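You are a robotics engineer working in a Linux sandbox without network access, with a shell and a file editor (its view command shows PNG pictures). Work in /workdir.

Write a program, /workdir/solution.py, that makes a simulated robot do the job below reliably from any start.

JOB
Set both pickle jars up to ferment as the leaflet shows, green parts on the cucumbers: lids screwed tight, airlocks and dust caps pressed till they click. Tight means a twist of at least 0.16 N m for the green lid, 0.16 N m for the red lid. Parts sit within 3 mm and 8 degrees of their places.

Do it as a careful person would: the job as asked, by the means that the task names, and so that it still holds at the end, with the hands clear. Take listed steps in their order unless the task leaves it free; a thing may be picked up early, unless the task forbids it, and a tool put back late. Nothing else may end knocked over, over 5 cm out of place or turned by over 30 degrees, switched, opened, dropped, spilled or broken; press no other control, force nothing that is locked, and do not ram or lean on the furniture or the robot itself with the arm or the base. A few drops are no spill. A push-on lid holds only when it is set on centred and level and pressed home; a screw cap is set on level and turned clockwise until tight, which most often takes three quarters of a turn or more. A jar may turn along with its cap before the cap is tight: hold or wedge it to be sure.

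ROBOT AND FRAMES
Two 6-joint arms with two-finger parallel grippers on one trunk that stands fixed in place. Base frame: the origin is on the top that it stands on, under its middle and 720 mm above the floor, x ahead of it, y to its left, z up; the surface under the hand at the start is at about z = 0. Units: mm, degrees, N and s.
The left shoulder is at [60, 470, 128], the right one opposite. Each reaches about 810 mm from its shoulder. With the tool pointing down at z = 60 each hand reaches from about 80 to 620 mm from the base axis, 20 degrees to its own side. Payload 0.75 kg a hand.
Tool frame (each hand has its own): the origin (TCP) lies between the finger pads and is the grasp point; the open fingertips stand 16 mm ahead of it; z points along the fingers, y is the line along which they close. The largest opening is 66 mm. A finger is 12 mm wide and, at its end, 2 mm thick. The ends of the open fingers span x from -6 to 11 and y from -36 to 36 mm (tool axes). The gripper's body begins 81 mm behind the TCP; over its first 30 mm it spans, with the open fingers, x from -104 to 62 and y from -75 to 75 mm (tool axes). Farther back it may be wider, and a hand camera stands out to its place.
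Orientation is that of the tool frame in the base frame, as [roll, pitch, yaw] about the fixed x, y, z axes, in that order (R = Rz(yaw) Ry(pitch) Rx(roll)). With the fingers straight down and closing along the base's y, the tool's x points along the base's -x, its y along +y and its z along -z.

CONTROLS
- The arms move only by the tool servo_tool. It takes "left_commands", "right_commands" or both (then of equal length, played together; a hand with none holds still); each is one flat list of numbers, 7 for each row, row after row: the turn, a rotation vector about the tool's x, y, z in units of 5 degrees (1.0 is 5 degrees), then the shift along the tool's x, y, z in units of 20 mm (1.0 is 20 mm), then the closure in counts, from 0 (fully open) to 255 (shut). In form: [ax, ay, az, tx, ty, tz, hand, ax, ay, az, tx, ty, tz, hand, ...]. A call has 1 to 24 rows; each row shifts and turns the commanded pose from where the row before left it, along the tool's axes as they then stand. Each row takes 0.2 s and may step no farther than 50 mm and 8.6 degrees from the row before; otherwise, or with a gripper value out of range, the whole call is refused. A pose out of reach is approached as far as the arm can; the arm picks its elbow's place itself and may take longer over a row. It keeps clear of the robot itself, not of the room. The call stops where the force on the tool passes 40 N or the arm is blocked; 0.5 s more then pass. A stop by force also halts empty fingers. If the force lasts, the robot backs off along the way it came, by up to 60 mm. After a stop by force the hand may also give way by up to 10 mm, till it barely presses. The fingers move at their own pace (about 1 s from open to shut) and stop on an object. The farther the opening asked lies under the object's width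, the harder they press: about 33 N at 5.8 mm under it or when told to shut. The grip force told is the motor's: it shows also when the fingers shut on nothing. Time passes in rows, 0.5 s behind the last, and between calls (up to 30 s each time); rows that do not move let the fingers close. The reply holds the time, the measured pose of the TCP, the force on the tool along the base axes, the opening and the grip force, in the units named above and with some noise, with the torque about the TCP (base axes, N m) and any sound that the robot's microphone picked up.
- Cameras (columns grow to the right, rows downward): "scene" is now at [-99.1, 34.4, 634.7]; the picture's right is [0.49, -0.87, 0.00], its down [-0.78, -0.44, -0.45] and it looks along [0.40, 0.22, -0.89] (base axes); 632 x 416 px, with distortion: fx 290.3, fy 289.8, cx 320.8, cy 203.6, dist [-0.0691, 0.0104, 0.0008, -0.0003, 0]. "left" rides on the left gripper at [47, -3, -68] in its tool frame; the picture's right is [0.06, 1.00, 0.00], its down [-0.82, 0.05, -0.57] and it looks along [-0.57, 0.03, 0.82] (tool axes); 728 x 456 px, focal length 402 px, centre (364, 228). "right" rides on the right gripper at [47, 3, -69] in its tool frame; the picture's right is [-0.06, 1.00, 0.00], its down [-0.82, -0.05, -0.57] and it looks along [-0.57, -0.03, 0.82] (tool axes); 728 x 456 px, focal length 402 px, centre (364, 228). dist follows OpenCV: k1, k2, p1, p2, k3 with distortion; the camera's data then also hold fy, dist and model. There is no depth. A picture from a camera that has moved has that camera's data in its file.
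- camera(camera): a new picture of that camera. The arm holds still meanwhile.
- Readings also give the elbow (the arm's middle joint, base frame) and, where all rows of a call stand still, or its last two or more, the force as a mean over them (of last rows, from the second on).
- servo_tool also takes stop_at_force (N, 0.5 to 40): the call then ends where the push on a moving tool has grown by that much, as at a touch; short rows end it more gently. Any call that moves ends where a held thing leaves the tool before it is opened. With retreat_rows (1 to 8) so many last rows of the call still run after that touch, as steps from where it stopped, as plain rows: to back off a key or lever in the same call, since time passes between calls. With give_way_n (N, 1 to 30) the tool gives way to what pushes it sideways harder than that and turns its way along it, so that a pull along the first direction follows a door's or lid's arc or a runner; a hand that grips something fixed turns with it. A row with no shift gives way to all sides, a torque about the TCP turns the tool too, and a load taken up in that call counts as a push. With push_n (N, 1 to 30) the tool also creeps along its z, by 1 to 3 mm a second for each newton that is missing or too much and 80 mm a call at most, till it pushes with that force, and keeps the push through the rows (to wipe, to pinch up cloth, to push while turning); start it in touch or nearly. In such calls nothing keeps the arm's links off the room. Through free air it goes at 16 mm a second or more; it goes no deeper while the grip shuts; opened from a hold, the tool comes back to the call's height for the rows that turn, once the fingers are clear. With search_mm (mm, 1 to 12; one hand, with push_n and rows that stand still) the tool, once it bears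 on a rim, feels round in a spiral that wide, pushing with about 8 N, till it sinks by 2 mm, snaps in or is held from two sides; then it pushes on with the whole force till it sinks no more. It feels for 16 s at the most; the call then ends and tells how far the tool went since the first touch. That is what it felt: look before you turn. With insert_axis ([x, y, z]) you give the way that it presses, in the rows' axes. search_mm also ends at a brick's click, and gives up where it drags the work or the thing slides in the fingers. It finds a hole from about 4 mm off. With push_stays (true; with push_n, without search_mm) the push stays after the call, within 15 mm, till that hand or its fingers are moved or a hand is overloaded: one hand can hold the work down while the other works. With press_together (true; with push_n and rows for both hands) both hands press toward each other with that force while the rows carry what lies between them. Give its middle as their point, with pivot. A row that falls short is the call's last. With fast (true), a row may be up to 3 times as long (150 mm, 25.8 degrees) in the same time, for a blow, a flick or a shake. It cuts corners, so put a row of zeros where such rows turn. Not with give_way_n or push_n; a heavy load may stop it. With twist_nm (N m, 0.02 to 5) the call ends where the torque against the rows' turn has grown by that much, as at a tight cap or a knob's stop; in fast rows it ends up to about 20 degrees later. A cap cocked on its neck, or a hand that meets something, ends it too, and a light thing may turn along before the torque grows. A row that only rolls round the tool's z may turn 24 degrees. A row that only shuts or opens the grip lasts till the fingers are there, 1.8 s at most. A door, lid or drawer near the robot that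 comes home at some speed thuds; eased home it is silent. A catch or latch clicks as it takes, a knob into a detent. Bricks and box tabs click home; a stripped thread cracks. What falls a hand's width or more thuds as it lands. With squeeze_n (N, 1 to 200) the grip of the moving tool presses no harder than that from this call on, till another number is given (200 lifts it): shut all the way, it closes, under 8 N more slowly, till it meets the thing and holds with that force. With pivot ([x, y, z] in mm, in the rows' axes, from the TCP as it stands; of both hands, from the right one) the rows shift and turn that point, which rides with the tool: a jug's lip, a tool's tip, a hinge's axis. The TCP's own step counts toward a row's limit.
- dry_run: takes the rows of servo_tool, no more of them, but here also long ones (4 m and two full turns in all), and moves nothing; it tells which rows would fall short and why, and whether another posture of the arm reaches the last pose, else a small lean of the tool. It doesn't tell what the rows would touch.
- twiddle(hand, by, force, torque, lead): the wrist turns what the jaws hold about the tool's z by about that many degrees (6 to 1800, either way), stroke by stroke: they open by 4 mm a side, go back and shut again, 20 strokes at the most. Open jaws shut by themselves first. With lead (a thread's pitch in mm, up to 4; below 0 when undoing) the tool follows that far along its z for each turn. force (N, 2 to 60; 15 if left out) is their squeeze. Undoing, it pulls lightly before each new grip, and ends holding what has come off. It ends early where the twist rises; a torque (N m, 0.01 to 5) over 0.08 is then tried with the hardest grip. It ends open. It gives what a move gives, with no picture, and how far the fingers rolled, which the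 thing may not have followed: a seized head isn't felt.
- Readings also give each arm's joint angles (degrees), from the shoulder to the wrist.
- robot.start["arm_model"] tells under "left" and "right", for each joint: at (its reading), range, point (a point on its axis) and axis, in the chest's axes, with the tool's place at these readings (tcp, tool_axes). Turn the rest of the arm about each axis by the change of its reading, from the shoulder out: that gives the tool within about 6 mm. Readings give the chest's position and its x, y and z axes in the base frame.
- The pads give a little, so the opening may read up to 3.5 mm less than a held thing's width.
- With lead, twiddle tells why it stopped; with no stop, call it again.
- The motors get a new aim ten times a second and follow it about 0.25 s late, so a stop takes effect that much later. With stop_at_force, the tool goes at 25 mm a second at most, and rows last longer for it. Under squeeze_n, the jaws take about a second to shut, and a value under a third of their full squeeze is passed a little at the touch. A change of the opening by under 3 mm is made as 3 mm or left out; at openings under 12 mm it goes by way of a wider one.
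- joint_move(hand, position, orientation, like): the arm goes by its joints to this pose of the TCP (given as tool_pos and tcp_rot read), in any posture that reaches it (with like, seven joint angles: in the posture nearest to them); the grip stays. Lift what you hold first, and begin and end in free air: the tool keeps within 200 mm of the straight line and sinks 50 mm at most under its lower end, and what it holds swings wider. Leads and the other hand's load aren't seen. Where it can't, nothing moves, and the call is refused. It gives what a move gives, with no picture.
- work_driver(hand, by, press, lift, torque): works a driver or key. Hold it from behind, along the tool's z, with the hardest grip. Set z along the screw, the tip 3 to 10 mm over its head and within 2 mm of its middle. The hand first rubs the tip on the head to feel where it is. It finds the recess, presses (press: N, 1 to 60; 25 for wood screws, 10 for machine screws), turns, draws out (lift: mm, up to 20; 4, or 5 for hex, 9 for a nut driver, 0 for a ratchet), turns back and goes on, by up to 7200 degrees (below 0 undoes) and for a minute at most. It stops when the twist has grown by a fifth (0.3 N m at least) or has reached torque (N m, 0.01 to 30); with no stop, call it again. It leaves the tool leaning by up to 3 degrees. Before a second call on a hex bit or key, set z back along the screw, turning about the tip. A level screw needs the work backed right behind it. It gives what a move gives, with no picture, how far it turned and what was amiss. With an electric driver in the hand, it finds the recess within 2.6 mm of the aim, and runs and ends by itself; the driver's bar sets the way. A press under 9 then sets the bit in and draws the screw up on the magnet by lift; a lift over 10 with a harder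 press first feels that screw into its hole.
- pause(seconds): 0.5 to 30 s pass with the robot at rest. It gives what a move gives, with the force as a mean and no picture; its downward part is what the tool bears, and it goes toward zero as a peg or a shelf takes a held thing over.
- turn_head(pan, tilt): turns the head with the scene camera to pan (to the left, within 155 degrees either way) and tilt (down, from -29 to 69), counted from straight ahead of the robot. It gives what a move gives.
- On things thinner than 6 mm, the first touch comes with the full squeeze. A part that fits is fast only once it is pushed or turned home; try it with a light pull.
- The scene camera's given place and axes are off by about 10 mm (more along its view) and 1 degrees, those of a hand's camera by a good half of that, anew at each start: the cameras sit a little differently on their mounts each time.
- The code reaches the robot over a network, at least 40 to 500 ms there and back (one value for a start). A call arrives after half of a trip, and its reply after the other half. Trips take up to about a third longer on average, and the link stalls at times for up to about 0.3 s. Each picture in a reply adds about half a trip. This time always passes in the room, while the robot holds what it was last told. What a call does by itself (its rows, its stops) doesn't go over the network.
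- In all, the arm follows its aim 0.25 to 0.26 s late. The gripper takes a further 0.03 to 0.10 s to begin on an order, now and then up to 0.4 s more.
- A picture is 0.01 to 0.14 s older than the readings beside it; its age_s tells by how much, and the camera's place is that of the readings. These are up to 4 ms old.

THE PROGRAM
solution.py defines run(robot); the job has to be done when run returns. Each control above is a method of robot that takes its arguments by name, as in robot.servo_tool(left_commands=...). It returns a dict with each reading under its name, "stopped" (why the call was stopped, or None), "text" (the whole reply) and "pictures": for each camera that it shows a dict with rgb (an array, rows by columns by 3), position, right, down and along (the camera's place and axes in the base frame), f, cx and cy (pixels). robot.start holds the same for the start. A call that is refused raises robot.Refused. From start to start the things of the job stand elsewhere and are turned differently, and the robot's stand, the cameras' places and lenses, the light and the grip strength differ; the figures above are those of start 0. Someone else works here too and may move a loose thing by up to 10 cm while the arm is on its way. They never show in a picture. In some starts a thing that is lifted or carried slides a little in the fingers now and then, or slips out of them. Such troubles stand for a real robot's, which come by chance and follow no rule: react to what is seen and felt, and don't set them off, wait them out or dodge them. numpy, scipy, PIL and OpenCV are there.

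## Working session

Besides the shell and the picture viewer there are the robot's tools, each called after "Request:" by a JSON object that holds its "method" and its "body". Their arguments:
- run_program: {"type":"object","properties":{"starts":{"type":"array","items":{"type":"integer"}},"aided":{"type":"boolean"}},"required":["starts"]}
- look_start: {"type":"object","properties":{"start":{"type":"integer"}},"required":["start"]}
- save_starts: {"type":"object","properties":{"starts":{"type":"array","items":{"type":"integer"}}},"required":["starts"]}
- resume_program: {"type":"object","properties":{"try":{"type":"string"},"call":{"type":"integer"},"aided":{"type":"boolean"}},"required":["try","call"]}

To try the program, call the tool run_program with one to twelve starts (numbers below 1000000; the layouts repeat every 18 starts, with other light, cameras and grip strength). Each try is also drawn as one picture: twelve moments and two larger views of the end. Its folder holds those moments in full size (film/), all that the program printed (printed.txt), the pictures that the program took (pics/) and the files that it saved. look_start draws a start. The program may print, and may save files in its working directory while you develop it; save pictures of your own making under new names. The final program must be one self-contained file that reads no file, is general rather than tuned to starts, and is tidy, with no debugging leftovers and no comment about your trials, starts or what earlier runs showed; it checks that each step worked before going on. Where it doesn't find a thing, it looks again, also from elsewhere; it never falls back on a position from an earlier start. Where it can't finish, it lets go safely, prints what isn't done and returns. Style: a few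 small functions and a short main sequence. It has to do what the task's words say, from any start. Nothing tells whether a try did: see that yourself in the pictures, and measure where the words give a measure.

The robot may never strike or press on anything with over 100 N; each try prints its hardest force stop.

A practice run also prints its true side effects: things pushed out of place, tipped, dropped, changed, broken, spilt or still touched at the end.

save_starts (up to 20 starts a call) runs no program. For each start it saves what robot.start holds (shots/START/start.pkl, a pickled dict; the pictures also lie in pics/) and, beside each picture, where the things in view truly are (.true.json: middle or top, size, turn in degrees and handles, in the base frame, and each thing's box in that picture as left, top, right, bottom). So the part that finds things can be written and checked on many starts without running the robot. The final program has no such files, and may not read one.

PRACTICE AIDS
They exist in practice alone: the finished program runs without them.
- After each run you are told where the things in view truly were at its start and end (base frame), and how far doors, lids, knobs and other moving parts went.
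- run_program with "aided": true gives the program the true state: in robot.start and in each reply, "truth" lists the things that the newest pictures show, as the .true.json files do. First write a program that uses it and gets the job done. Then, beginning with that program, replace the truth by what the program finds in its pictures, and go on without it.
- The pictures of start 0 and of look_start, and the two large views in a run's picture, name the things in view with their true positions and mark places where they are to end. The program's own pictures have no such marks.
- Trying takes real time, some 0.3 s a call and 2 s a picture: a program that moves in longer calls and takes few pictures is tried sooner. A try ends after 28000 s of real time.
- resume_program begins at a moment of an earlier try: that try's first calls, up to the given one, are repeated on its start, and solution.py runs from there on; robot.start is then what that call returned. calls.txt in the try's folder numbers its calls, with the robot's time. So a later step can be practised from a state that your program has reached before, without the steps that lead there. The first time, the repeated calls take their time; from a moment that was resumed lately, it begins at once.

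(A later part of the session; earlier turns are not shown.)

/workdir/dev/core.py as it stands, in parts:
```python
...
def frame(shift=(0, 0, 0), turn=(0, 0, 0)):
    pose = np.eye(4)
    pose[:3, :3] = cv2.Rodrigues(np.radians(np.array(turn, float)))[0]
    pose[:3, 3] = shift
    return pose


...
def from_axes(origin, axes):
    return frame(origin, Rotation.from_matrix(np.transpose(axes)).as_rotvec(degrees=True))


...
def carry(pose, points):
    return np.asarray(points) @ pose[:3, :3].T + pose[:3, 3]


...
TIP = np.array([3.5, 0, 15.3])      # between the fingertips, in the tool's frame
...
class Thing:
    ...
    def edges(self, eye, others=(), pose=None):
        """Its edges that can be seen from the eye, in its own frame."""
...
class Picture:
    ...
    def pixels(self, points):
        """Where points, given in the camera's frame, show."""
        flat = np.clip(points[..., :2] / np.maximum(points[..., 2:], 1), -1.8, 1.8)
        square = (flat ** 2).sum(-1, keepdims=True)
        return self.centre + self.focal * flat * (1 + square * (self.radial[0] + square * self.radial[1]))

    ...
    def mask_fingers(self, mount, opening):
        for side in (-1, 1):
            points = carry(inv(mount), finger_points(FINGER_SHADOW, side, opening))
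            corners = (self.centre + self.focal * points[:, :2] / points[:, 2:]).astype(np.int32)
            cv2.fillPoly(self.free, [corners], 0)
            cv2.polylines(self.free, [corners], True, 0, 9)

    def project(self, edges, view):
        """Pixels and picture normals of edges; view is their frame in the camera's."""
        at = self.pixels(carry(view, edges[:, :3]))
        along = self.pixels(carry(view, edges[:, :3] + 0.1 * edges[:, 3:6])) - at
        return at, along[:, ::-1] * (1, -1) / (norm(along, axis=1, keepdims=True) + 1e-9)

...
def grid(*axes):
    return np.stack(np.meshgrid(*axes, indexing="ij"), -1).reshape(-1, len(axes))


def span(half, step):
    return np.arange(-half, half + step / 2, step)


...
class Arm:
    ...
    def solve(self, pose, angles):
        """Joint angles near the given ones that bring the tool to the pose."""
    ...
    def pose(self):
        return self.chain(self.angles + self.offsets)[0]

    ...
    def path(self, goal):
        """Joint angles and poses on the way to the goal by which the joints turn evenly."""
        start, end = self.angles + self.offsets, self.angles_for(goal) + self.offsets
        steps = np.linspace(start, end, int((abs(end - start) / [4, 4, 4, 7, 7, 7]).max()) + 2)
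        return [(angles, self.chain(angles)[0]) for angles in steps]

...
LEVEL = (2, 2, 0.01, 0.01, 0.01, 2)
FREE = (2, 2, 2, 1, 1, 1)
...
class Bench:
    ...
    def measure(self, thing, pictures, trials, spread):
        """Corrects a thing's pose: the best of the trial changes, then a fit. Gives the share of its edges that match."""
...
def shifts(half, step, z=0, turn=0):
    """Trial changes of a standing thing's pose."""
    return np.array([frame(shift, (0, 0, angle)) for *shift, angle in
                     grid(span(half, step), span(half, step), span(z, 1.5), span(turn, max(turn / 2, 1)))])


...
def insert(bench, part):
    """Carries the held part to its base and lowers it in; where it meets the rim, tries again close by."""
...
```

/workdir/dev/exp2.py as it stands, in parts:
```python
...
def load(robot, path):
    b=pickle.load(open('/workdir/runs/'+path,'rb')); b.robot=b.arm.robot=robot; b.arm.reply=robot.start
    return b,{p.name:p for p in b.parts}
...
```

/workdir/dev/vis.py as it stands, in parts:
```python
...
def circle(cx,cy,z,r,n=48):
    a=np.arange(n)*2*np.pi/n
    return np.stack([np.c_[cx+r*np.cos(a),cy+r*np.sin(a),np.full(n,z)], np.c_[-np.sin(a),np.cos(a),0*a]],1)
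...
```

```bash
cd /workdir; sed -n 660,690p dev/core.py; tail -8 dev/core.py; echo ------; cat dev/dbg2.py; echo -----; cat dev/exp2.py; echo ----; cat dev/off.py; cat solution.py; ls runs
```

```text
        things = [thing for thing in [self.stand] + self.parts if thing.pose is not None and thing not in (self.held, *but)]
        return np.array([(*self.arm.shoulder[:2], *ARM_FOOT)] + [
            (*carry(thing.pose, (0, y, 0))[:2], radius, thing.pose[2, 3] + top)
            for thing in things for radius, _, top, y in ((*size, 0)[:4] for size in BULK[thing.kind])])

    def clearance(self, pose, but=()):
        points, (x, y, radius, top) = carry(pose, self.hand_points())[..., None], self.obstacles(but).T
        return np.maximum(np.hypot(points[:, 0] - x, points[:, 1] - y) - radius, points[:, 2] - top).min()

    def choose(self, options, rise, but=()):
        """Of (cost, pose) options, a cheap pose that leaves room around the hand and can be left upward."""
        rated = [(cost - 3 * min(room, 10), k) for k, (cost, pose) in enumerate(options) if (room := self.clearance(pose, but)) > 0]
        for _, k in sorted(rated):
            if self.arm.reaches(raised(options[k][1], rise)) and self.arm.reaches(options[k][1]):
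                return options[k][1]
        raise Failed("the hand finds no way to get there")

    def go(self, goal):
        """Takes the hand to the goal, over whatever stands near its way."""
        level, points, (x, y, radius, top) = 0, self.hand_points(), self.obstacles().T
        for _, pose in self.arm.path(goal):
            at = carry(pose, points)[..., None]
            ground = np.where(np.hypot(at[:, 0] - x, at[:, 1] - y) < radius + 25, top, BOARD_TOP)
            level = max(level, pose[2, 3] + (ground + 12 - at[:, 2]).max())
        self.arm.travel(goal, level)

    def see_held(self):
        """Finds how the held part lies in the fingers now."""
        arm, part = self.arm, self.held
        picture = arm.picture()
        if abs(arm.opening - PARTS[part.kind].width) > 4:
def truth(pic, part):  # DEBUG
    import dbg2; dbg2.truth(pic, part)  # DEBUG
def save(b, name):  # DEBUG
    import dbg2; dbg2.save(b, name)  # DEBUG
def lagfile(*a):  # DEBUG
    with open("lag.txt", "a") as f: print(*np.round(np.concatenate(a), 3), file=f)  # DEBUG
def scene(b):  # DEBUG
    import dbg2; dbg2.scene(b)  # DEBUG
------
import numpy as np, cv2, pickle
from numpy.linalg import inv
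np.set_printoptions(suppress=True, linewidth=200, precision=2)
def log(*a):
    with open("dbg.txt","a") as f: print(*a,file=f)
cnt=[0]
def show(b,pic,things,tag=''):
    cnt[0]+=1
    im=pic.rgb[...,::-1].copy()
    for t in things:
        if t.pose is None: continue
        E=t.edges(pic.pose[:3,3],[b.held])
        if not len(E): continue
        for u in pic.project(E,inv(pic.pose)@t.pose)[0]:
            if abs(u).max()<1500: cv2.circle(im,tuple(np.round(u*16).astype(int)),12,(255,60,0),-1,cv2.LINE_AA,4)
    cv2.imwrite(f'ov{cnt[0]:03d}_{things[0].name}_{tag}.jpg'.replace(' ','_'),im)
def truth(pic,part):
    tr=getattr(pic,'truth',None)
    if not tr: return
    tr=tr['things'] if isinstance(tr,dict) else tr
    log('    TRUTH',[(t['name'].split()[-1],t['centre'],t['yaw'],t['tilt']) for t in tr if 'yaw' in t and np.hypot(*(np.array(t['centre'][:2])-part.pose[:2,3]))<30])
def save(b,name):
    r=b.robot; rep=b.arm.reply; b.robot=b.arm.robot=b.arm.reply=None
    pickle.dump(b,open(f'state_{name}.pkl'.replace(' ','_'),'wb')); b.robot=b.arm.robot=r; b.arm.reply=rep
    log('=== STEP',name,'time',rep['time_s'])
def scene(b):
    r=b.robot.camera(camera='scene'); cnt[0]+=1
    cv2.imwrite(f'ov{cnt[0]:03d}_scene.jpg',r['pictures']['scene']['rgb'][...,::-1])
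    tr=r.get('truth')
    if tr:
        tr=tr['things'] if isinstance(tr,dict) else tr
        log('    SCENE',[(t['name'],[int(v) for v in t['centre']],t.get('tilt')) for t in tr if 'yaw' in t])
-----
import pickle, dbg2
from core import *
def load(robot, path):
    b=pickle.load(open('/workdir/runs/'+path,'rb')); b.robot=b.arm.robot=robot; b.arm.reply=robot.start
    return b,{p.name:p for p in b.parts}
def hook(arm, goal, tip, depth, tilt=10):
    for back, height, t in ((2, 5.5, 1), (2, 3, 1), (2, 0.5, 1), (0.5, -1, 1), (-1, -2, 0.8), (-1, -3, 0.4), (0, -4, 0)):
        pose=raised(goal, depth + height) @ frame(tip) @ frame((back,0,0), (0, -tilt*t, 0)) @ frame(-tip)
        if height>5: arm.settle(pose,0.8,tip)
        else: arm.move(pose, 4, rest=2)
        log("     k", height, gap(arm.pose @ frame(tip), goal @ frame(tip))[:3].round(1), arm.push, arm.reply['left_ft_force'][:2])
def capexp(robot):
    b,P=load(robot,'020_start1/state_green_cap.pkl'); arm=b.arm
    part=P['green cap']; spec=PARTS['cap']; base=base_of(b,part)
    hover(b, place_of(b, part, spec.entry), 55); b.see(base,1.5)
    pick(b,part,0)
    seat, depth = place_of(b, part, spec.seat), spec.entry - spec.seat
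    tool=pointing((0,0,0),arm.bearing(seat[:3,3])); seat=frame(seat[:3,3],(0,0,turn_of(tool@b.in_hand)[2]))
    b.go(raised(seat @ inv(b.in_hand), depth + 16))
    save(b,'hover')
    for dx,dy in [(0,0),(1.2,0),(-1.2,0),(0,1.2),(0,-1.2),(1.2,1.2),(-1.2,-1.2),(-1.2,1.2),(1.2,-1.2),(0,2.2),(0,0)]:
        pic=b.see_held(); tip=b.in_hand[:3,3]
        old=base.pose; b.measure(base,[pic],shifts(2,0.5),(2,2,0.01,0.01,0.01,0.01)); new=base.pose; base.pose=old
        goal=frame(gap(new,old)[:3])@seat@inv(b.in_hand)@frame((dx,dy,0))
        log('TRIAL',dx,dy)
        hook(arm,goal,tip,depth)
        met=lower(arm,goal,tip,depth-4,-7)
        log('RESULT',dx,dy,met)
        arm.move(raised(goal, depth + 14), 4)
def capexp2(robot):
    b,P=load(robot,'020_start1/state_green_cap.pkl'); arm=b.arm
    part=P['green cap']; spec=PARTS['cap']; base=base_of(b,part)
    hover(b, place_of(b, part, spec.entry), 55); b.see(base,1.5)
    pick(b,part,0)
    seat, depth = place_of(b, part, spec.seat), spec.entry - spec.seat
    tool=pointing((0,0,0),arm.bearing(seat[:3,3])); seat=frame(seat[:3,3],(0,0,turn_of(tool@b.in_hand)[2]))
    b.go(raised(seat @ inv(b.in_hand), depth + 16))
    for tilt in (7,0,10):
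      for dx,dy in [(0,0),(0.8,0),(1.6,0),(0.8,1),(0.8,-1),(0,1),(0,-1),(-0.8,0)] if tilt else [(0,0)]*4:
        pic=b.see_held(); tip=b.in_hand[:3,3]
        old=base.pose; b.measure(base,[pic],shifts(3,0.5),(2,2,0.01,0.01,0.01,0.01)); new=base.pose; base.pose=old
        level=frame(gap(new,old)[:3])@seat@inv(b.in_hand)
        goal=level@frame(tip)@frame((dx,dy,0),(0,-tilt,0))@frame(-tip)
        log('TRIAL',tilt,dx,dy)
        arm.settle(raised(goal,depth+7),0.6,tip)
        met=lower(arm,goal,tip,depth+7,-7)
        log('RESULT',tilt,dx,dy,round(met,1),'at',(inv(level@frame(tip))@arm.pose@frame(tip))[:2,3].round(1))
        arm.move(raised(level, depth + 14), 4)
----
import sys,glob,json,re,pickle,cv2,numpy as np
sys.path.insert(0,'/workdir/dev')
import core
from core import *
np.set_printoptions(suppress=True, linewidth=200, precision=2)
core.log=lambda *a:None
def views(d):
    """(name, tag, picture, thing pose or in-hand vector, tool pose) of a run without mishap"""
    b=pickle.load(open(d+'/state_green_jar.pkl','rb')); arm=b.arm
    ov=[f for f in sorted(glob.glob(d+'/ov*')) if 'past' not in f]
    pics=sorted(glob.glob(d+'/pics/*_left.png'),key=lambda f:int(f.split('/')[-1].split('_')[0]))[-len(ov):]
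    L=[l for l in open(d+'/dbg.txt') if l.startswith('   AT ') or l.startswith('   in hand')]
    assert len(L)==len(ov),(len(L),len(ov))
    for f,p,l in zip(ov,pics,L):
        data=json.load(open(p[:-3]+'json')); data['rgb']=cv2.imread(p)[...,::-1].copy(); pic=Picture(data)
        arm.angles=arm.solve(pic.pose@inv(arm.read_mount),arm.angles); pic.pose=arm.pose@arm.mount
        w=f.split('/')[-1][6:-4].split('_'); v=[np.array(m.split(),float) for m in re.findall(r'\[(.*?)\]',l)]
        pic.mask_fingers(arm.mount, float(l.split()[-1]) if w[-1]=='held' else 66)
        yield w[-2],w[0],w[-1],pic,v,arm.pose
import sys; sys.path.insert(0,'/workdir/dev')
import dbg2
from core import *
002_start1
003_start0
004_start0
004_start1
004_start2
005_start0
006_start1
007_start2
008_start2
009_start1
010_start1
011_start1
012_start1
013_start1
014_start1
015_start1
016_start1
017_start1
018_start1
018_start2
019_start1
019_start14
019_start5
019_start8
020_start1
021_start1
022_start1
023_start100
023_start101
023_start102
023_start103
023_start104
023_start105
```

```bash
cd /workdir; cat /tmp/f.py; echo -----; cat /tmp/f2.py; echo ----; cat dev/zs.py; ls runs/023_start100 | head -30; cat runs/023_start100/printed.txt
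```

```text
import sys; sys.path.insert(0,'/workdir/dev')
from off import *
kind=sys.argv[1]
for s in (100,101,102):
    first=None
    for k,c,tag,pic,v,tool in views(f'/workdir/runs/023_start{s}'):
        if k!=kind: continue
        if tag=='see':
            first=None
            if v[0][2]>20: continue
            pose=frame(v[0])
        else:
            first=v[0] if first is None else first
            pose=frame(carry(tool,first))
        t=Thing(kind,c,pose); eye=pic.pose[:3,3]
        E=t.edges(eye); x,_=fit([(pic,E)],lambda x:[inv(pic.pose)@pose@nudge(x)],(2,2,.01,.01,.01,.01)); pose=pose@nudge(x)
        view=inv(pic.pose)@pose; at,n=pic.project(E,view); f,_,w=pic.snap(E,view,5)
        out=E.copy(); out[:,:2]*=1+0.1/norm(E[:,:2],axis=1,keepdims=True)
        dr=((f-at)*n).sum(1)/(((pic.project(out,view)[0]-at)*n).sum(1)/0.1)
        e=carry(inv(pose),eye)[:2]; cs=E[:,:2]@e/norm(e)/norm(E[:,:2],axis=1)
        wall=abs(E[:,5])>0.5; top=(E[:,2]>E[:,2].max()-0.1)&~wall; bot=~wall&~top
        med=lambda m:np.median(dr[m&(w>0.1)]) if (m&(w>0.1)).sum()>2 else np.nan
        print(s,c,tag,'topnear %.2f topfar %.2f topside %.2f wall %.2f botnear %.2f'%tuple(med(m) for m in (top&(cs>.6),top&(cs<-.6),top&(abs(cs)<.5),wall,bot&(cs>.6))),x[:2], 'dist',norm(eye-pose[:3,3]).round())
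-----
import sys; sys.path.insert(0,'/workdir/dev')
from off import *
for s in (100,101,102):
    d=f'/workdir/runs/023_start{s}'
    V=[v for v in views(d) if v[0]=='lid' and v[2]=='see' and v[4][0][2]>117]
    b=pickle.load(open(d+'/state_green_lid.pkl','rb'))
    for pair in (V[:2],V[2:4]):
        R=[]
        z=b.stand.pose[2,3]+10+97.3
        for k,c,tag,pic,v,tool in pair:
            eye=pic.pose[:3,3]; pose=frame((*v[0][:2],z)); t=Thing('lid',c,pose); E=t.edges(eye); r=[v[0]]
            for sel,sp in ((E[:,2]==17,.01),(E[:,2]==17,3),(E[:,2]==23,.01)):
                x,m=fit([(pic,E[sel])],lambda x:[inv(pic.pose)@pose@nudge(x)],(2,2,sp,.01,.01,.01)); r.append((pose@nudge(x))[:3,3])
            E=b.stand.edges(eye,[t]); x,m=fit([(pic,E)],lambda x:[inv(pic.pose)@b.stand.pose@nudge(x)],(2,2,.01,.01,.01,.5)); r.append((b.stand.pose@nudge(x))[:3,3])
            R.append((np.array(r),tool))
        D=(R[0][0]-R[1][0])/2
        print(s,c,'half diff in tool x,y: logged, rim zfix, rim zfree, grommet, stand',[(dd@R[0][1][:3,:2]).round(2).tolist() for dd in D],'zfree',R[0][0][2,2]-z,R[1][0][2,2]-z)
----
import sys,re,numpy as np,collections
np.set_printoptions(precision=1,suppress=True,linewidth=200)
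T=collections.defaultdict(list)
for d in sys.argv[1:]:
    step=''; n=collections.Counter()
    for l in open(d+'/dbg.txt'):
        if l.startswith('=== STEP'): step=' '.join(l.split()[2:4]); n.clear()
        m=re.match(r'   AT (.*?) \[(.*?)\] (\S+)',l)
        if m and float(m[3])>0.5:
            z=float(m[2].split()[2]); where='board' if z<16 else 'stack'
            n[m[1],where]+=1
            T[step,m[1],where,n[m[1],where]].append((z,float(m[3])))
for k,v in T.items():
    v=np.array(v)
    if len(v)>2: print(f'{k[0]:14s}{k[1]:14s}{k[2]} {k[3]}',v[:,0],'minmatch',v[:,1].min())
calls.txt
dbg.txt
film
film.png
lag.txt
ov001_stand_see.jpg
ov002_green_jar_see.jpg
ov003_green_jar_held.jpg
ov004_green_jar_held.jpg
ov005_stand_past.jpg
ov006_green_jar_see.jpg
ov007_stand_see.jpg
ov008_red_jar_see.jpg
ov009_red_jar_held.jpg
ov010_red_jar_held.jpg
ov011_stand_past.jpg
ov012_red_jar_see.jpg
ov013_green_jar_see.jpg
ov014_green_weight_see.jpg
ov015_green_weight_held.jpg
ov016_green_weight_held.jpg
ov017_green_jar_past.jpg
ov018_green_weight_see.jpg
ov019_red_jar_see.jpg
ov020_red_weight_see.jpg
ov021_red_weight_held.jpg
ov022_red_weight_held.jpg
ov023_red_jar_past.jpg
ov024_red_weight_see.jpg
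ov025_green_jar_see.jpg
```

```bash
cd /workdir; python /tmp/f.py float 2>&1 | head -40; python /tmp/f2.py
```

```text
100 green see topnear -0.08 topfar -0.09 topside 0.05 wall -0.06 botnear -0.17 [ 0. -0.] dist 162.0
100 green held topnear -0.62 topfar -0.08 topside nan wall -0.03 botnear -0.02 [0.05 0.02] dist 115.0
100 green held topnear -0.62 topfar -0.01 topside nan wall -0.07 botnear 0.01 [ 0.01 -0.07] dist 115.0
100 green held topnear -0.62 topfar -0.23 topside nan wall -0.08 botnear -0.01 [ 0.12 -0.03] dist 115.0
100 red see topnear 0.04 topfar 0.07 topside 0.12 wall -0.01 botnear nan [-0. -0.] dist 149.0
100 red held topnear -0.39 topfar 0.31 topside nan wall 0.01 botnear 0.01 [ 0.06 -0.06] dist 110.0
100 red held topnear -0.93 topfar 0.71 topside nan wall 0.02 botnear 0.01 [ 0.03 -0.01] dist 110.0
100 red held topnear 0.00 topfar 0.08 topside 0.04 wall 0.07 botnear 0.06 [-0.06  0.15] dist 109.0
101 green see topnear -0.04 topfar -0.02 topside 0.17 wall -0.00 botnear -0.07 [-0. -0.] dist 182.0
101 green held topnear -0.69 topfar -0.05 topside nan wall -0.02 botnear -0.09 [-0.02  0.  ] dist 133.0
101 green held topnear -0.68 topfar 0.07 topside nan wall -0.03 botnear 0.07 [ 0.06 -0.05] dist 133.0
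101 green held topnear -0.66 topfar 0.00 topside nan wall 0.00 botnear -0.02 [ 0.1  -0.02] dist 133.0
101 red see topnear -0.00 topfar -0.03 topside 0.03 wall -0.04 botnear nan [ 0. -0.] dist 170.0
101 red held topnear -1.11 topfar -0.00 topside nan wall -0.01 botnear -0.01 [ 0.03 -0.08] dist 132.0
101 red held topnear -0.69 topfar 0.05 topside nan wall 0.02 botnear 0.04 [ 0.13 -0.02] dist 132.0
101 red held topnear -0.55 topfar 0.01 topside nan wall -0.01 botnear 0.01 [0.12 0.04] dist 132.0
102 green see topnear -0.16 topfar -0.05 topside 0.05 wall -0.03 botnear 0.10 [0. 0.] dist 164.0
102 green held topnear -0.04 topfar -0.16 topside nan wall -0.05 botnear -0.03 [-0.    0.07] dist 115.0
102 green held topnear -0.89 topfar -0.13 topside nan wall -0.11 botnear 0.00 [-0.01  0.1 ] dist 115.0
102 green held topnear -0.95 topfar -0.08 topside nan wall -0.06 botnear 0.02 [0.1  0.02] dist 115.0
102 red see topnear 0.01 topfar 0.41 topside 0.20 wall 0.07 botnear -0.04 [-0.  0.] dist 151.0
102 red held topnear -0.61 topfar 0.23 topside nan wall 0.01 botnear 0.01 [ 0.19 -0.17] dist 112.0
102 red held topnear -0.59 topfar -0.02 topside nan wall 0.02 botnear -0.02 [0.01 0.  ] dist 112.0
102 red held topnear -0.37 topfar -0.14 topside nan wall 0.03 botnear -0.02 [0.01 0.03] dist 112.0
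100 green half diff in tool x,y: logged, rim zfix, rim zfree, grommet, stand [[0.97, -0.17], [1.07, -0.1], [0.97, -0.17], [0.81, -0.14], [0.74, -1.1]] zfree -0.622409737531683 -0.3610003486891742
100 red half diff in tool x,y: logged, rim zfix, rim zfree, grommet, stand [[0.92, 0.01], [0.87, 0.03], [0.92, 0.01], [0.5, 0.01], [0.54, -0.74]] zfree 0.04843960785206036 0.306939495463709
101 green half diff in tool x,y: logged, rim zfix, rim zfree, grommet, stand [[0.34, 0.2], [0.42, 0.22], [0.34, 0.2], [0.12, 0.23], [0.09, -0.66]] zfree -0.12125762045815236 -0.48232097784537586
101 red half diff in tool x,y: logged, rim zfix, rim zfree, grommet, stand [[0.58, 0.01], [0.72, 0.0], [0.59, 0.01], [0.37, 0.01], [0.5, -0.23]] zfree -0.521259433737427 -0.0602108920939628
102 green half diff in tool x,y: logged, rim zfix, rim zfree, grommet, stand [[0.75, -0.08], [0.93, -0.16], [0.72, -0.08], [0.64, -0.07], [0.38, -0.91]] zfree -0.7502802145050822 -0.7626247073602457
102 red half diff in tool x,y: logged, rim zfix, rim zfree, grommet, stand [[0.68, -0.14], [0.8, -0.13], [0.67, -0.13], [0.41, -0.13], [0.12, -0.13]] zfree -0.40165816547542477 -0.1328197974275298
```

```bash
cd /workdir; grep -n "STEP green float" -A 48 runs/023_start100/dbg.txt | cut -c1-220
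```

```text
482:=== STEP green float time 712.5
483-   measure green airlock [-0.06 -0.02 -0.06  0.    0.   -0.02] [0.91]
484-   AT green airlock [330.1  244.66 128.38] 0.91
485-PICK green float tool [ 0. -0. 15.] room 16.0
486-   measure green float [ 0.3  -1.41 -0.43 -0.   -0.    0.05] [0.91]
487-   AT green float [215.13 503.66  11.59] 0.91
488-   settle 1 [-0.17 -0.17  0.73  0.07 -0.34 -0.22]
489-   settle 2 [ 0.24  0.45  0.19  0.01  0.06 -0.25]
490-  gripped 20.2 31.8 [-1.1 -0.7  0.1 -0.1  0.1  0.3]
491-   measure green float [ 0.09  0.09 -0.    0.   -0.    0.02] [0.74]
492-   in hand [ 2.07  0.5  44.92] [  0.1  -0.  -57.3] 20.2
493-   measure green float [ 0.04 -0.06  0.    0.   -0.   -0.01] [0.68]
494-   in hand [ 2.01  0.47 44.92] [  0.1  -0.  -57.3] 20.2
495-   measure green airlock [-0.27  0.03  0.    0.    0.    0.07] [0.88]
496-   around [('stand', 0.25), ('airlock', 0.88)]
497-   settle 1 [-0.08  0.3   0.71  0.1  -0.15 -0.13]
498-     h 45.2 [ 0.4 -0.4 44.6] 2.31
499-     h 43.3 [ 0.7 -0.7 44.4] 2.28
500-     h 41.5 [ 0.9 -0.1 40.1] 1.74
501-     h 39.6 [-0.2  0.  39.3] 1.93
502-     h 37.8 [ 0.7  0.1 36.7] 2.06
503-     h 35.9 [ 0.9 -0.6 35.9] 2.1
504-     h 34.1 [ 0.9 -0.7 34.2] 2.01
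505-     h 32.2 [ 1.1 -1.2 32.9] 2.32
506-     h 30.4 [ 0.7 -0.7 30.1] 2.49
507-     h 28.5 [ 0.3 -0.5 29.5] 1.97
508-     h 26.7 [ 0.7 -0.7 26. ] 1.92
509-     h 24.8 [ 0.2  0.  25.5] 0.97
510-     h 23.0 [-0.4 -0.3 23.6] 2.12
511-     h 21.1 [-0.2 -0.4 22.6] 1.93
512-     h 19.3 [-0.4 -0.2 20.6] 1.5
513-     h 17.4 [ 0.1 -0.2 19. ] 2.23
514-     h 15.6 [ 0.5  0.4 13. ] 1.38
515-     h 13.7 [ 0.6  0.5 13. ] -1.06
516-     h 11.9 [ 0.4 -0.6 10.7] 1.46
517-   measure green float [ 0.09  0.04  0.    0.   -0.   -0.01] [0.58]
518-   measure green float [ 0.5  -0.13 -2.    2.02  1.22 -0.05] [0.91]
519-   in hand [ 1.52  0.66 46.92] [ -2.   -1.  -57.3] 20.2
520-   measure green airlock [-0.28  0.05 -0.    0.    0.   -0.01] [0.87]
521-   around [('stand', 0.24), ('airlock', 0.87)]
522-   settle 3 [ 0.08 -0.42  0.77  0.04 -0.11 -0.05]
523-   measure green float [ 1.67 -0.45 -1.55  0.   -0.    0.03] [0.96]
524-   AT green float [331.23 244.29 164.83] 0.96
525-  SEAT green float [ 1.7 -0.5 -1.5  0.  -0.   0. ]
526-    TRUTH [('jar', [333.0, 239.0, 75.0], -94.0, 0), ('weight', [332.0, 241.0, 114.0], -124.0, 0), ('float', [334.0, 239.0, 182.0], -138.0, 0), ('lid', [333.0, 239.0, 126.0], 127.0, 0), ('airlock', [333.0, 239.0, 166.
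527-=== STEP red float time 768.9
528-   measure red airlock [-0.39 -0.3   0.14  0.    0.   -0.12] [0.9]
529-   AT red airlock [330.02 135.25 128.87] 0.9
530-PICK red float tool [-11. -14. -74.] room 39.0
```

```bash
cd /workdir; for s in 100 101 102 103 104 105; do echo "== $s"; awk '/=== STEP/{printf "\n%s %s:", $3,$4} /in hand/{ $1=""; $2=""; gsub(/ +/," "); printf "%s |", $0}' runs/023_start$s/dbg.txt | cut -c1-200; done 2>&1 | head -90
```

```text
== 100

green jar: [ 4.86 -0.28 84.03] [ -0.5 0.2 -57.3] 57.8 | [ 4.68 0.25 83.73] [ -0.3 -0.1 -57.3] 57.8 |
red jar: [ 3.39 0.07 84.77] [ -0.3 0. -57.3] 57.8 | [ 3.16 0.04 84.87] [ -0.2 0. -57.3] 57.8 |
green weight: [ 5.74 0.32 35.92] [-21.5 -0.2 -53.1] 12.2 | [ 6. 0.21 34.73] [-21.3 -0.2 -53.2] 12.2 |
red weight: [ 3. -0.08 27. ] [ 0.1 0. -57.3] 12.2 | [ 1.84 -0.05 29.39] [ 12. -0.2 -56. ] 12.2 |
green lid: [ 3.52 -0. 18.46] [ 0.1 0.1 -57.3] 57.2 | [ 3.6 -0.01 18.35] [ -0.1 0. -57.3] 57.2 |
red lid: [ 3.98 -0.02 19.02] [ -0.2 0. -57.3] 57.2 | [ 3.97 0.01 19.02] [ -0.2 -0. -57.3] 57.2 | [ 4.01 -0. 19.1 ] [ -0.7 0.1 -57.3] 57.2 |
green airlock: [ 1. 0.44 73.85] [ -0.2 -0.3 -57.3] 32.8 | [-0.7 0.26 71.32] [ 3.9 -0.3 -57.2] 32.8 |
red airlock: [19.04 -0.32 71.09] [-15.5 0.3 -55.2] 32.8 | [19.09 -0.32 71.11] [-15.5 0.3 -55.2] 32.8 |
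green float: [ 2.07 0.5 44.92] [ 0.1 -0. -57.3] 20.2 | [ 2.01 0.47 44.92] [ 0.1 -0. -57.3] 20.2 | [ 1.52 0.66 46.92] [ -2. -1. -57.3] 20.2 |
red float: [ 9.8 0.4 41.9] [-16.6 0. -54.8] 20.2 | [10.13 0.5 41.59] [-18.8 -0.6 -54.1] 20.2 | [10.11 0.49 41.6 ] [-18.8 -0.6 -54.1] 20.2 |
green cap: [ 3.73 -0.02 17.44] [ 0.5 -0.1 -57.3] 39.5 | [ 3.71 -0.02 17.45] [ 0.7 0.2 -57.3] 39.5 |
red cap: [ 3.38 0.06 17.62] [ -1.4 1. -57.3] 39.5 | [ 3.46 -0.02 17.43] [ -1.8 0.7 -57.3] 39.5 |
== 101

green jar: [ 4.63 0.09 84.16] [ -0.2 -0.1 -57.3] 57.6 | [ 4.65 0.06 84.19] [ -0.2 -0.1 -57.3] 57.6 |
red jar: [ 3.96 0.15 84.43] [ -0.1 -0.1 -57.3] 57.6 | [ 4.09 0.2 84.64] [ -0.3 -0. -57.3] 57.6 |
green weight: [ 4.31 -0.05 26.28] [ -0. 0.1 -57.3] 12.3 | [ 4.28 -0.05 25.97] [ 0.4 0.1 -57.3] 12.3 |
red weight: [ 3.51 -0.07 27.23] [ 0.3 0.2 -57.3] 12.3 | [ 3.34 -0.07 26.95] [ 1.1 0.3 -57.3] 12.3 |
green lid: [ 2.87 0.02 17.72] [ 0. -0. -57.3] 57.3 | [ 2.86 -0. 17.69] [ 0.1 0.1 -57.3] 57.3 |
red lid: [ 4.37 -0. 19.26] [ -0.4 -0. -57.3] 57.3 | [ 4.37 0.01 19.26] [ -0.4 -0. -57.3] 57.3 |
green airlock: [ 4.13 -0.18 71.99] [ -0. 0.2 -57.3] 32.7 | [ 4.27 -0.26 72.2 ] [ -0.1 0.2 -57.3] 32.1 |
red airlock: [18.56 1.17 71.45] [-14.8 -1. -55.3] 33.0 | [18.59 1.1 71.46] [-14.8 -1. -55.3] 33.0 |
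green float: [ 2.84 -0.12 42.82] [ 0.4 0. -57.3] 20.4 | [ 2.79 -0.11 42.82] [ 0.4 0. -57.3] 20.4 | [ 2.79 -0.1 42.82] [ 0.4 0. -57.3] 20.4 |
red float: [11.34 -0.43 44.11] [-16.8 -0.2 -54.8] 20.4 | [11.34 -0.35 44.11] [-16.8 -0.2 -54.8] 20.4 | [11.32 -0.28 44.12] [-16.8 -0.2 -54.8] 20.4 |
green cap: [ 3.04 -0.03 16.57] [ 0.6 -0.2 -57.3] 39.6 | [ 3.06 -0.03 16.42] [ 0.6 -0.1 -57.3] 39.6 |
red cap: [ 4.24 -0.03 18.41] [ 0.3 -0.2 -57.3] 39.3 | [ 4.01 0. 18.65] [ 1.1 -0.4 -57.3] 39.3 | [ 3.95 0.02 19.18] [ 0.6 -0.3 -57.3] 39.3 |
== 102

green jar: [ 4.02 -0.09 83.22] [ -0.4 0.1 -57.3] 57.6 | [ 4.14 -0.14 83.18] [ -0.5 0.1 -57.3] 57.6 |
red jar: [ 2.09 -0.25 83.31] [ 0.2 0.3 -57.3] 57.6 | [ 2.18 -0.3 83.31] [ 0.2 0.3 -57.3] 57.6 |
green weight: [ 5.15 -0.08 27.05] [ -9.9 0.1 -56.4] 12.5 | [ 5.1 0.17 30.34] [-18.8 0.1 -54.1] 12.5 |
red weight: [ 3.72 0.01 26.01] [ 0.3 -0.5 -57.3] 12.3 | [ 2.36 -0.07 28.58] [ 12.6 -0.5 -55.9] 12.3 |
green lid: [ 3.52 0.02 17.58] [ -0.1 0.1 -57.3] 57.3 | [ 3.57 0.01 17.51] [ -0.2 0.1 -57.3] 57.3 |
red lid: [ 3.69 -0.05 19.31] [ -0.1 0.3 -57.3] 57.3 | [ 3.65 -0.01 19.35] [ -0. 0.2 -57.3] 57.3 |
green airlock: [ 2.43 -0. 70.94] [ 1.6 -0.1 -57.3] 32.8 | [ 1.2 0.17 71.31] [ 2.3 -0.2 -57.3] 32.8 |
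red airlock: [18.83 -0.57 70.37] [-16.5 0.5 -54.9] 32.8 | [18.82 -0.62 70.4 ] [-16.5 0.6 -54.9] 32.8 |
green float: [ 2.89 -0.33 42.92] [ 0.4 0.1 -57.3] 20.3 | [ 2.94 -0.2 42.92] [ 0.4 0.1 -57.3] 20.3 | [ 2.28 -0.07 45.41] [ -2.4 0.6 -57.2] 20.3 |
red float: [14.19 -0.99 44.61] [-17.9 1.5 -54.4] 20.3 | [14.23 -0.99 44.6 ] [-17.9 1.5 -54.4] 20.3 | [14.19 -0.97 44.61] [-17.9 1.5 -54.4] 20.2 |
green cap: [ 2.99 -0.01 18.21] [ 0.2 0.1 -57.3] 39.5 | [ 2.95 -0.01 18.19] [ 0.5 0.1 -57.3] 39.5 |
red cap: [ 3.57 0.07 17.97] [ -1.1 0.9 -57.3] 39.5 | [ 3.56 0.03 17.99] [ -0.7 1.1 -57.3] 39.5 |
== 103

green jar: [ 4.7 0.34 83.45] [ -0.4 -0.2 -57.3] 57.5 | [ 4.83 0.12 83.45] [ -0.4 -0.1 -57.3] 57.5 |
red jar: [ 4.28 -0.15 84.4 ] [ -0.3 0.1 -57.3] 57.5 | [ 4.2 -0.1 84.43] [ -0.2 0.1 -57.3] 57.5 |
green weight: [ 3.42 -0.06 27.49] [ 0.8 0.2 -57.3] 12.4 | [ 3.06 -0.08 27.92] [ 0.4 0. -57.3] 12.4 |
red weight: [ 3.59 -0.02 26.58] [ 0.3 0.1 -57.3] 12.4 | [ 3.25 0. 26.42] [ 0.8 0.2 -57.3] 12.4 |
green lid: [ 3.6 0. 19.45] [ -0.2 -0.1 -57.3] 57.3 | [ 3.64 -0.02 19.39] [ -0.3 -0. -57.3] 57.3 | [ 3.63 -0. 19.38] [ -0.3 -0.1 -57.3] 57.3 |
red lid: [ 3.93 -0.04 19.3 ] [ -0.3 0.2 -57.3] 57.1 | [ 3.9 -0.01 19.34] [ -0.3 0.1 -57.3] 57.1 |
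green airlock: [ 2.65 0.03 70.61] [ 1.3 -0.1 -57.3] 32.8 | [ 1.35 0.09 70.96] [ 2.1 -0.1 -57.3] 32.8 |
red airlock: [17.35 -0.49 70.93] [-16.3 0.4 -54.9] 32.8 | [17.44 -0.4 71.26] [-16.3 0.2 -54.9] 32.1 |
green float: [ 4.51 0.12 44.17] [ -0.2 0. -57.3] 20.4 | [ 4.1 0.16 46.39] [ -2.7 -0.4 -57.2] 20.4 | [ 4.04 0.17 46.39] [ -2.7 -0.4 -57.2] 20.4 |
red float: [12.22 -0.53 45.26] [-16.9 0.3 -54.8] 20.2 | [12.21 -0.53 45.26] [-16.9 0.3 -54.8] 20.2 | [12.18 -0.52 45.27] [-16.9 0.3 -54.8] 20.2 |
green cap: [ 3.46 -0.07 17.35] [ 0.1 0.1 -57.3] 39.5 | [ 6.33 -0.06 17.7 ] [ 0.2 0.3 -57.3] 39.5 | [ 6.32 -0.02 17.93] [ 0.1 0.5 -57.3] 39.5 | [ 6.31 -0.03 17.97] [ -0. 0.5 -57.3] 39.5 | [ 6.38 0. 17.
red cap: [ 3.96 0.05 19.16] [ -1. 1.4 -57.3] 39.5 | [ 4.05 -0.02 19.03] [ -0.9 1.7 -57.3] 39.5 |
== 104

green jar: [ 3.85 -0.06 83.12] [ -0.1 0.1 -57.3] 57.7 | [ 3.79 0.02 83.12] [ -0. 0. -57.3] 57.7 |
red jar: [ 3.57 -0.46 84.54] [ -0.1 0.3 -57.3] 57.6 | [ 4.28 -0.52 84.44] [ -0.4 0.4 -57.3] 57.6 |
green weight: [ 4.1 -0.52 30.73] [-15.4 -0.2 -55.2] 12.2 | [ 3.99 -0.58 31.25] [-15.3 -0.3 -55.2] 12.2 |
red weight: [ 2.18 0.04 25.83] [ 0.2 -0.4 -57.3] 12.5 | [ 1.4 0.21 30.44] [ -9.4 -0.5 -56.5] 12.5 |
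green lid: [ 3.13 0.01 18.54] [ -0.1 -0. -57.3] 57.1 | [ 3.11 0.01 18.54] [ -0.1 -0. -57.3] 57.1 | [ 3.16 0.02 18.48] [ -0.1 -0. -57.3] 57.1 | [ 3.3 -0.01 18.34] [ -0.4 -0. -57.3] 57.1 |
red lid: [ 4.07 -0.01 19.58] [ -0.4 -0.1 -57.3] 57.7 | [ 4.12 -0.01 19.53] [ -0.5 -0.1 -57.3] 57.7 | [ 4.35 0.02 19.53] [ -1.6 -0.2 -57.3] 57.7 |
green airlock: [ 1.7 -0.85 71.31] [ 0.7 0.9 -57.3] 32.8 | [ 1.08 -0.93 70.24] [ 2.3 0.9 -57.2] 32.8 |
red airlock: [18.46 -0.14 71.61] [-15.4 0.1 -55.2] 32.8 | [18.45 -0.19 71.59] [-15.4 0.2 -55.2] 32.8 |
green float: [ 3.88 -0.07 45.41] [ 0. 0.1 -57.3] 20.3 | [ 3.79 -0.05 45.41] [ 0. 0.1 -57.3] 20.3 | [ 2.81 -0.02 49.7 ] [ -5.9 0.1 -57. ] 20.3 |
red float: [10.87 0.82 43.69] [-17.9 -1.3 -54.4] 20.3 | [10.98 0.82 43.65] [-17.9 -1.3 -54.4] 20.3 | [10.96 0.8 43.66] [-17.9 -1.3 -54.4] 20.3 |
green cap: [ 3.94 -0.08 18.7 ] [ 0.2 0.2 -57.3] 39.5 | [ 3.94 -0.06 18.65] [ 0.3 0.3 -57.3] 39.5 |
red cap: [ 3.85 0.01 18. ] [ -1.3 0.6 -57.3] 39.5 | [ 3.94 -0.04 17.83] [ -1.6 0.3 -57.3] 39.5 |
== 105

green jar: [ 5.34 -0.18 83.6 ] [ -2.8 0.2 -57.2] 57.6 | [ 2.46 -0.62 83.26] [ -0. 0.5 -57.3] 57.6 | [ 2.04 -0.52 83.34] [ 0.2 0.4 -57.3] 57.6 |
red jar: [ 2.59 -0.35 84.65] [ -0.2 0.2 -57.3] 57.6 | [ 2.5 -0.24 84.74] [ -0.1 0.1 -57.3] 57.6 |
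green weight: [ 5.83 0.3 28.74] [-18.7 0.2 -54.2] 12.3 | [ 5.28 0.13 37.23] [-24.1 0. -52. ] 12.6 |
red weight: [ 4.01 -0.07 26.55] [ 0.6 0. -57.3] 12.3 | [ 3.78 0.05 26.64] [ 1.1 -0.2 -57.3] 12.3 |
green lid: [ 3.37 -0.04 16.78] [ -0. 0.3 -57.3] 57.3 | [ 3.38 -0.06 16.7 ] [ -0.1 0.3 -57.3] 57.3 |
red lid: [ 3.04 -0.05 18.77] [ 0.3 0.1 -57.3] 57.3 | [ 3.06 -0.02 18.72] [ 0.3 0.1 -57.3] 57.3 | [ 3.08 -0.02 18.72] [ 0.2 0.1 -57.3] 57.3 | [ 3.08 -0.02 18.72] [ 0.1 0.1 -57.3] 57.3 | [ 3.11 -0.04 18
green airlock: [ 2.66 -0.33 72.45] [ 0.8 0.3 -57.3] 33.0 | [ 4.21 -0.3 71.96] [ -0.1 0.2 -57.3] 33.0 |
red airlock: [19.85 -1.27 71.05] [-15.9 1.1 -55. ] 33.0 | [19.94 -1.33 71.08] [-16. 1.2 -55. ] 33.0 |
green float: [ 2.47 -0.12 43.15] [ 0.4 -0. -57.3] 20.4 | [ 2.4 -0.11 43.14] [ 0.4 -0. -57.3] 20.4 | [ 1.55 -0.13 45.97] [ -1.9 0. -57.3] 20.4 |
red float: [10.35 -0.76 40.62] [-18.5 0.8 -54.2] 20.4 | [10.29 -0.79 40.64] [-18.5 0.8 -54.2] 20.4 | [10.27 -0.73 40.65] [-18.5 0.8 -54.2] 20.4 |
green cap: [ 2.61 -0.05 17.11] [ 0.4 -0. -57.3] 39.6 | [ 2.54 -0.06 17.12] [ 0.7 -0.1 -57.3] 39.6 |
red cap: [ 3.97 0.01 17.04] [ -1. 1. -57.3] 39.6 | [ 3.97 -0.06 16.93] [ -1.2 0.9 -57.3] 39.6 |
```

```bash
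cd /workdir; cat > dev/off2.py <<'E'
import sys,glob,json,re,pickle,cv2,numpy as np
sys.path.insert(0,'/workdir/dev')
import core
from core import *
np.set_printoptions(suppress=True, linewidth=200, precision=2)
core.log=lambda *a:None
def held_views(d):
    """(bench, name, picture, first in-hand pose, logged in-hand) for each held picture, matched by image similarity"""
    b=pickle.load(open(d+'/state_green_jar.pkl','rb')); arm=b.arm
    ov=[f for f in sorted(glob.glob(d+'/ov*')) if f.endswith('_held.jpg')]
    pics=sorted(glob.glob(d+'/pics/*_left.png'),key=lambda f:int(f.split('/')[-1].split('_')[0]))
    small=np.array([cv2.resize(cv2.imread(p),(91,57),interpolation=cv2.INTER_AREA).astype(float) for p in pics])
    L=[l for l in open(d+'/dbg.txt') if l.startswith('   in hand')]
    assert len(L)==len(ov),(len(L),len(ov))
    last=None; k0=0
    for f,l in zip(ov,L):
        s=cv2.resize(cv2.imread(f),(91,57),interpolation=cv2.INTER_AREA).astype(float)
        k=k0+np.median(abs(small[k0:]-s).reshape(len(small)-k0,-1),axis=1).argmin(); p=pics[k]
        data=json.load(open(p[:-3]+'json')); data['rgb']=cv2.imread(p)[...,::-1].copy(); pic=Picture(data)
        arm.angles=arm.solve(pic.pose@inv(arm.read_mount),arm.angles); pic.pose=arm.pose@arm.mount
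        w=f.split('/')[-1][6:-4].split('_'); v=[np.array(m.split(),float) for m in re.findall(r'\[(.*?)\]',l)]
        arm.opening=float(l.split()[-1]); pic.mask_fingers(arm.mount, arm.opening)
        z=v[1]/norm(v[1]); 
        yield b,w[0],w[1],pic,v[0],z,f
E
cat > /tmp/g.py <<'E'
import sys; sys.path.insert(0,'/workdir/dev')
from off2 import *
import time
for s in (100,101,102,103,104,105):
    last=None
    for b,c,k,pic,p,z,f in held_views(f'/workdir/runs/023_start{s}'):
        if k=='jar': continue
        arm=b.arm
        if last!=(c,k):
            last=(c,k); x=np.cross([0,1,0],z); x/=norm(x); first=from_axes(p,[x,np.cross(z,x),z]); n=0
        n+=1
        if n>3: continue
        part=Thing(k,c); b.held=part; b.in_hand=first
        grip = inv(first) @ frame(TIP)
        slides = np.array([grip @ frame((x, 0, z), (0, pitch, 0)) @ inv(grip) for x, z, pitch in grid(span(4, 1), span(9, 1.5), span(15, 3))])
        out=[]; t=time.time()
        for trials,spread in ((shifts(2,1),LEVEL if k=='float' else FREE),(slides,FREE)):
            part.pose=arm.pose@first; m=b.measure(part,[pic],trials,spread); ih=inv(arm.pose)@part.pose
            out.append('%.2f d=%s p=%5.1f'%(m,(ih[:3,3]-first[:3,3]).round(1),np.degrees(ih[0,2]-first[0,2])))
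        print(s,c,k,n,' | '.join(out))
E
python /tmp/g.py > /tmp/g.out; grep -c . /tmp/g.out; awk '{ split($0,a,"|"); split(a[2],b," "); if (b[1]>$5+0.04 || $5<0.62) print }' /tmp/g.out
```

```text
139
100 green weight 1 0.56 d=[-0.   0.   0.3] p= -0.2 | 0.61 d=[ 0.3 -0.  -1.5] p=  0.2
100 green weight 2 0.61 d=[ 0.3 -0.1 -1.1] p=  0.0 | 0.65 d=[ 0.3 -0.1 -1.5] p=  0.2
100 red weight 1 0.71 d=[ 0. -0. -0.] p=  0.1 | 0.77 d=[-0.5  0.  -0.5] p=  2.6
100 red weight 2 0.59 d=[-0.4  0.1  0.3] p=  0.1 | 0.76 d=[-1.2 -0.   2.4] p= 11.8
100 green airlock 1 0.51 d=[-0.   0.1  0. ] p=  0.0 | 0.88 d=[-1.9 -0.1 -2.5] p=  4.2
100 green airlock 2 0.55 d=[-0.1 -0.1  0.1] p= -0.0 | 0.90 d=[-1.7 -0.2 -2.5] p=  4.1
100 green float 1 0.69 d=[ 0. -0.  0.] p=  0.0 | 0.77 d=[-0.5  0.   2.2] p= -2.3
100 green float 2 0.68 d=[-0.1 -0.1 -0. ] p= -0.0 | 0.76 d=[-0.2  0.1  0.8] p= -1.2
100 green float 3 0.54 d=[-0.1  0.1 -0. ] p=  0.0 | 0.89 d=[-0.6  0.2  2. ] p= -2.1
100 red float 1 0.74 d=[-0.  0.  0.] p= -0.0 | 0.93 d=[0.2 0.1 0.4] p= -2.3
100 red float 2 0.58 d=[-0.7 -0.2  0.2] p= -0.0 | 0.93 d=[ 0.3  0.1 -0.3] p= -2.1
100 red float 3 0.62 d=[-0.6 -0.2  0.2] p=  0.0 | 0.92 d=[ 0.3  0.1 -0.3] p= -2.2
101 green float 2 0.83 d=[-0.1  0.  -0. ] p= -0.0 | 0.89 d=[-0.4 -0.   2. ] p= -2.0
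101 green float 3 0.83 d=[-0.1  0.  -0. ] p=  0.0 | 0.90 d=[-0.6  0.1  2.4] p= -1.9
101 red float 1 0.74 d=[-0. -0.  0.] p= -0.0 | 0.94 d=[-0.2 -0.1  1.9] p= -1.8
101 red float 3 0.83 d=[-0.   0.1  0. ] p= -0.0 | 0.95 d=[ 0.  -0.1  0.7] p= -1.5
101 green cap 2 0.88 d=[ 0.  -0.  -0.1] p=  0.1 | 0.94 d=[ 0.3 -0.  -0.7] p= -2.6
102 green weight 2 0.57 d=[ 0.   0.  -0.2] p=  0.1 | 0.56 d=[-0.   0.2  3.3] p= -9.0
102 red weight 1 0.70 d=[-0.1  0.   0.1] p=  0.2 | 0.76 d=[-2.   0.   3.2] p= 14.9
102 red weight 2 0.55 d=[-0.1  0.1  0.2] p=  0.2 | 0.63 d=[-1.2 -0.1  2.3] p= 12.0
102 green float 1 0.76 d=[-0.  0.  0.] p=  0.0 | 0.81 d=[-0.7  0.4  2.8] p= -2.8
102 green float 2 0.79 d=[0.  0.1 0. ] p=  0.0 | 0.89 d=[-0.4  0.2  2.1] p= -2.5
102 green float 3 0.41 d=[-1.3  0.6 -0. ] p= -0.0 | 0.84 d=[-0.6  0.3  2.4] p= -2.7
102 red float 1 0.79 d=[-0. -0.  0.] p= -0.0 | 0.84 d=[ 0.1 -0.1  0.1] p= -0.7
102 red float 2 0.81 d=[ 0. -0. -0.] p=  0.0 | 0.91 d=[ 0.  -0.1  0.5] p= -0.9
102 red float 3 0.81 d=[ 0.  0. -0.] p=  0.0 | 0.94 d=[-0.  -0.   0.5] p= -0.8
103 green weight 2 0.61 d=[-0.3  0.   0.4] p= -0.4 | 0.84 d=[-1.   0.   1.7] p= 11.3
103 red weight 1 0.74 d=[-0. -0.  0.] p=  0.1 | 0.80 d=[-0.9  0.1  1.3] p=  2.4
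103 red weight 2 0.64 d=[-0.4  0.   0.4] p= -0.1 | 0.78 d=[-1.2  0.   2.4] p= 11.2
103 green airlock 1 0.73 d=[-0.3 -0.3  0.1] p=  0.2 | 0.91 d=[-1.4  0.2  0.4] p=  0.9
103 green float 1 0.90 d=[0. 0. 0.] p=  0.0 | 0.96 d=[-0.4 -0.   2.2] p= -2.4
103 green float 2 0.36 d=[-1.1 -0.3  0. ] p= -0.0 | 0.91 d=[-0.4  0.   2.3] p= -2.5
103 red float 1 0.77 d=[ 0.  0. -0.] p= -0.0 | 0.88 d=[ 0.  -0.1  0.9] p= -2.0
103 red float 2 0.75 d=[-0. -0.  0.] p= -0.0 | 0.87 d=[ 0.2 -0.1  0.4] p= -2.4
103 red float 3 0.77 d=[-0.  0.  0.] p= -0.0 | 0.82 d=[ 0.1 -0.1  0.6] p= -2.7
103 green cap 2 0.38 d=[-0.7 -1.3  1. ] p= -0.3 | 0.90 d=[ 0.1 -0.   2.8] p= -8.0
103 green cap 3 0.29 d=[-1.1  0.1 -0.1] p= -0.2 | 0.89 d=[0.2 0.  2.8] p= -8.6
104 green weight 1 0.55 d=[-0.  -0.   0.2] p=  0.1 | 0.52 d=[ 1.1  0.5 -2.5] p= -0.3
104 green weight 2 0.45 d=[ 1.   0.6 -1.9] p= -0.4 | 0.50 d=[-0.2 -0.   0.6] p=  0.1
104 green float 1 0.91 d=[ 0. -0.  0.] p=  0.0 | 0.99 d=[-0.6  0.   2.3] p= -2.7
105 green weight 1 0.53 d=[-0.5 -0.3  1.2] p=  0.2 | 0.56 d=[-0.9 -0.2  5.5] p= -2.6
105 green weight 2 0.58 d=[0.4 0.  0.5] p= -0.1 | 0.79 d=[-0.9 -0.4 -2.2] p= 12.0
105 green float 3 0.47 d=[-1.1 -0.1 -0. ] p= -0.0 | 0.86 d=[-0.9  0.1  2.8] p= -2.3
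105 red float 1 0.82 d=[-0.  0.  0.] p=  0.0 | 0.90 d=[-0.  -0.1 -0. ] p=  0.2
105 red float 2 0.64 d=[-0.1 -0.   0. ] p= -0.0 | 0.90 d=[ 0.1 -0.1 -0.7] p=  0.2
105 red float 3 0.72 d=[-0.1  0.   0. ] p= -0.0 | 0.88 d=[ 0.1 -0.1 -0.7] p=  0.2
```

```bash
cd /workdir; cat > /tmp/h.py <<'E'
import sys; sys.path.insert(0,'/workdir/dev')
from off2 import *
tiles=[]
for s,cc in ((103,'green'),(103,'red'),(104,'green')):
    last=None
    for b,c,k,pic,p,z,f in held_views(f'/workdir/runs/023_start{s}'):
        if k!='weight' or c!=cc: continue
        arm=b.arm
        if last!=(c,k):
            last=(c,k); x=np.cross([0,1,0],z); x/=norm(x); first=from_axes(p,[x,np.cross(z,x),z])
        part=Thing(k,c,arm.pose@first)
        u=pic.pixels(carry(inv(pic.pose)@part.pose,[(0,0,10)]))[0].astype(int)
        x0,y0=u[0]-110,min(u[1]-110,456-220)
        im=cv2.resize(pic.rgb[y0:y0+220,x0:x0+220,::-1],None,fx=2,fy=2,interpolation=cv2.INTER_CUBIC)
        E=part.edges(pic.pose[:3,3])
        for q in pic.project(E,inv(pic.pose)@part.pose)[0]:
            cv2.circle(im,tuple(np.round(((q-(x0,y0))*2+0.5)*16).astype(int)),14,(0,0,255),-1,cv2.LINE_AA,4)
        tiles.append(im)
cv2.imwrite('/tmp/m.png',np.vstack([np.hstack(tiles[0::2]),np.hstack(tiles[1::2])]))
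E
python /tmp/h.py
```

```text
(no output)
```

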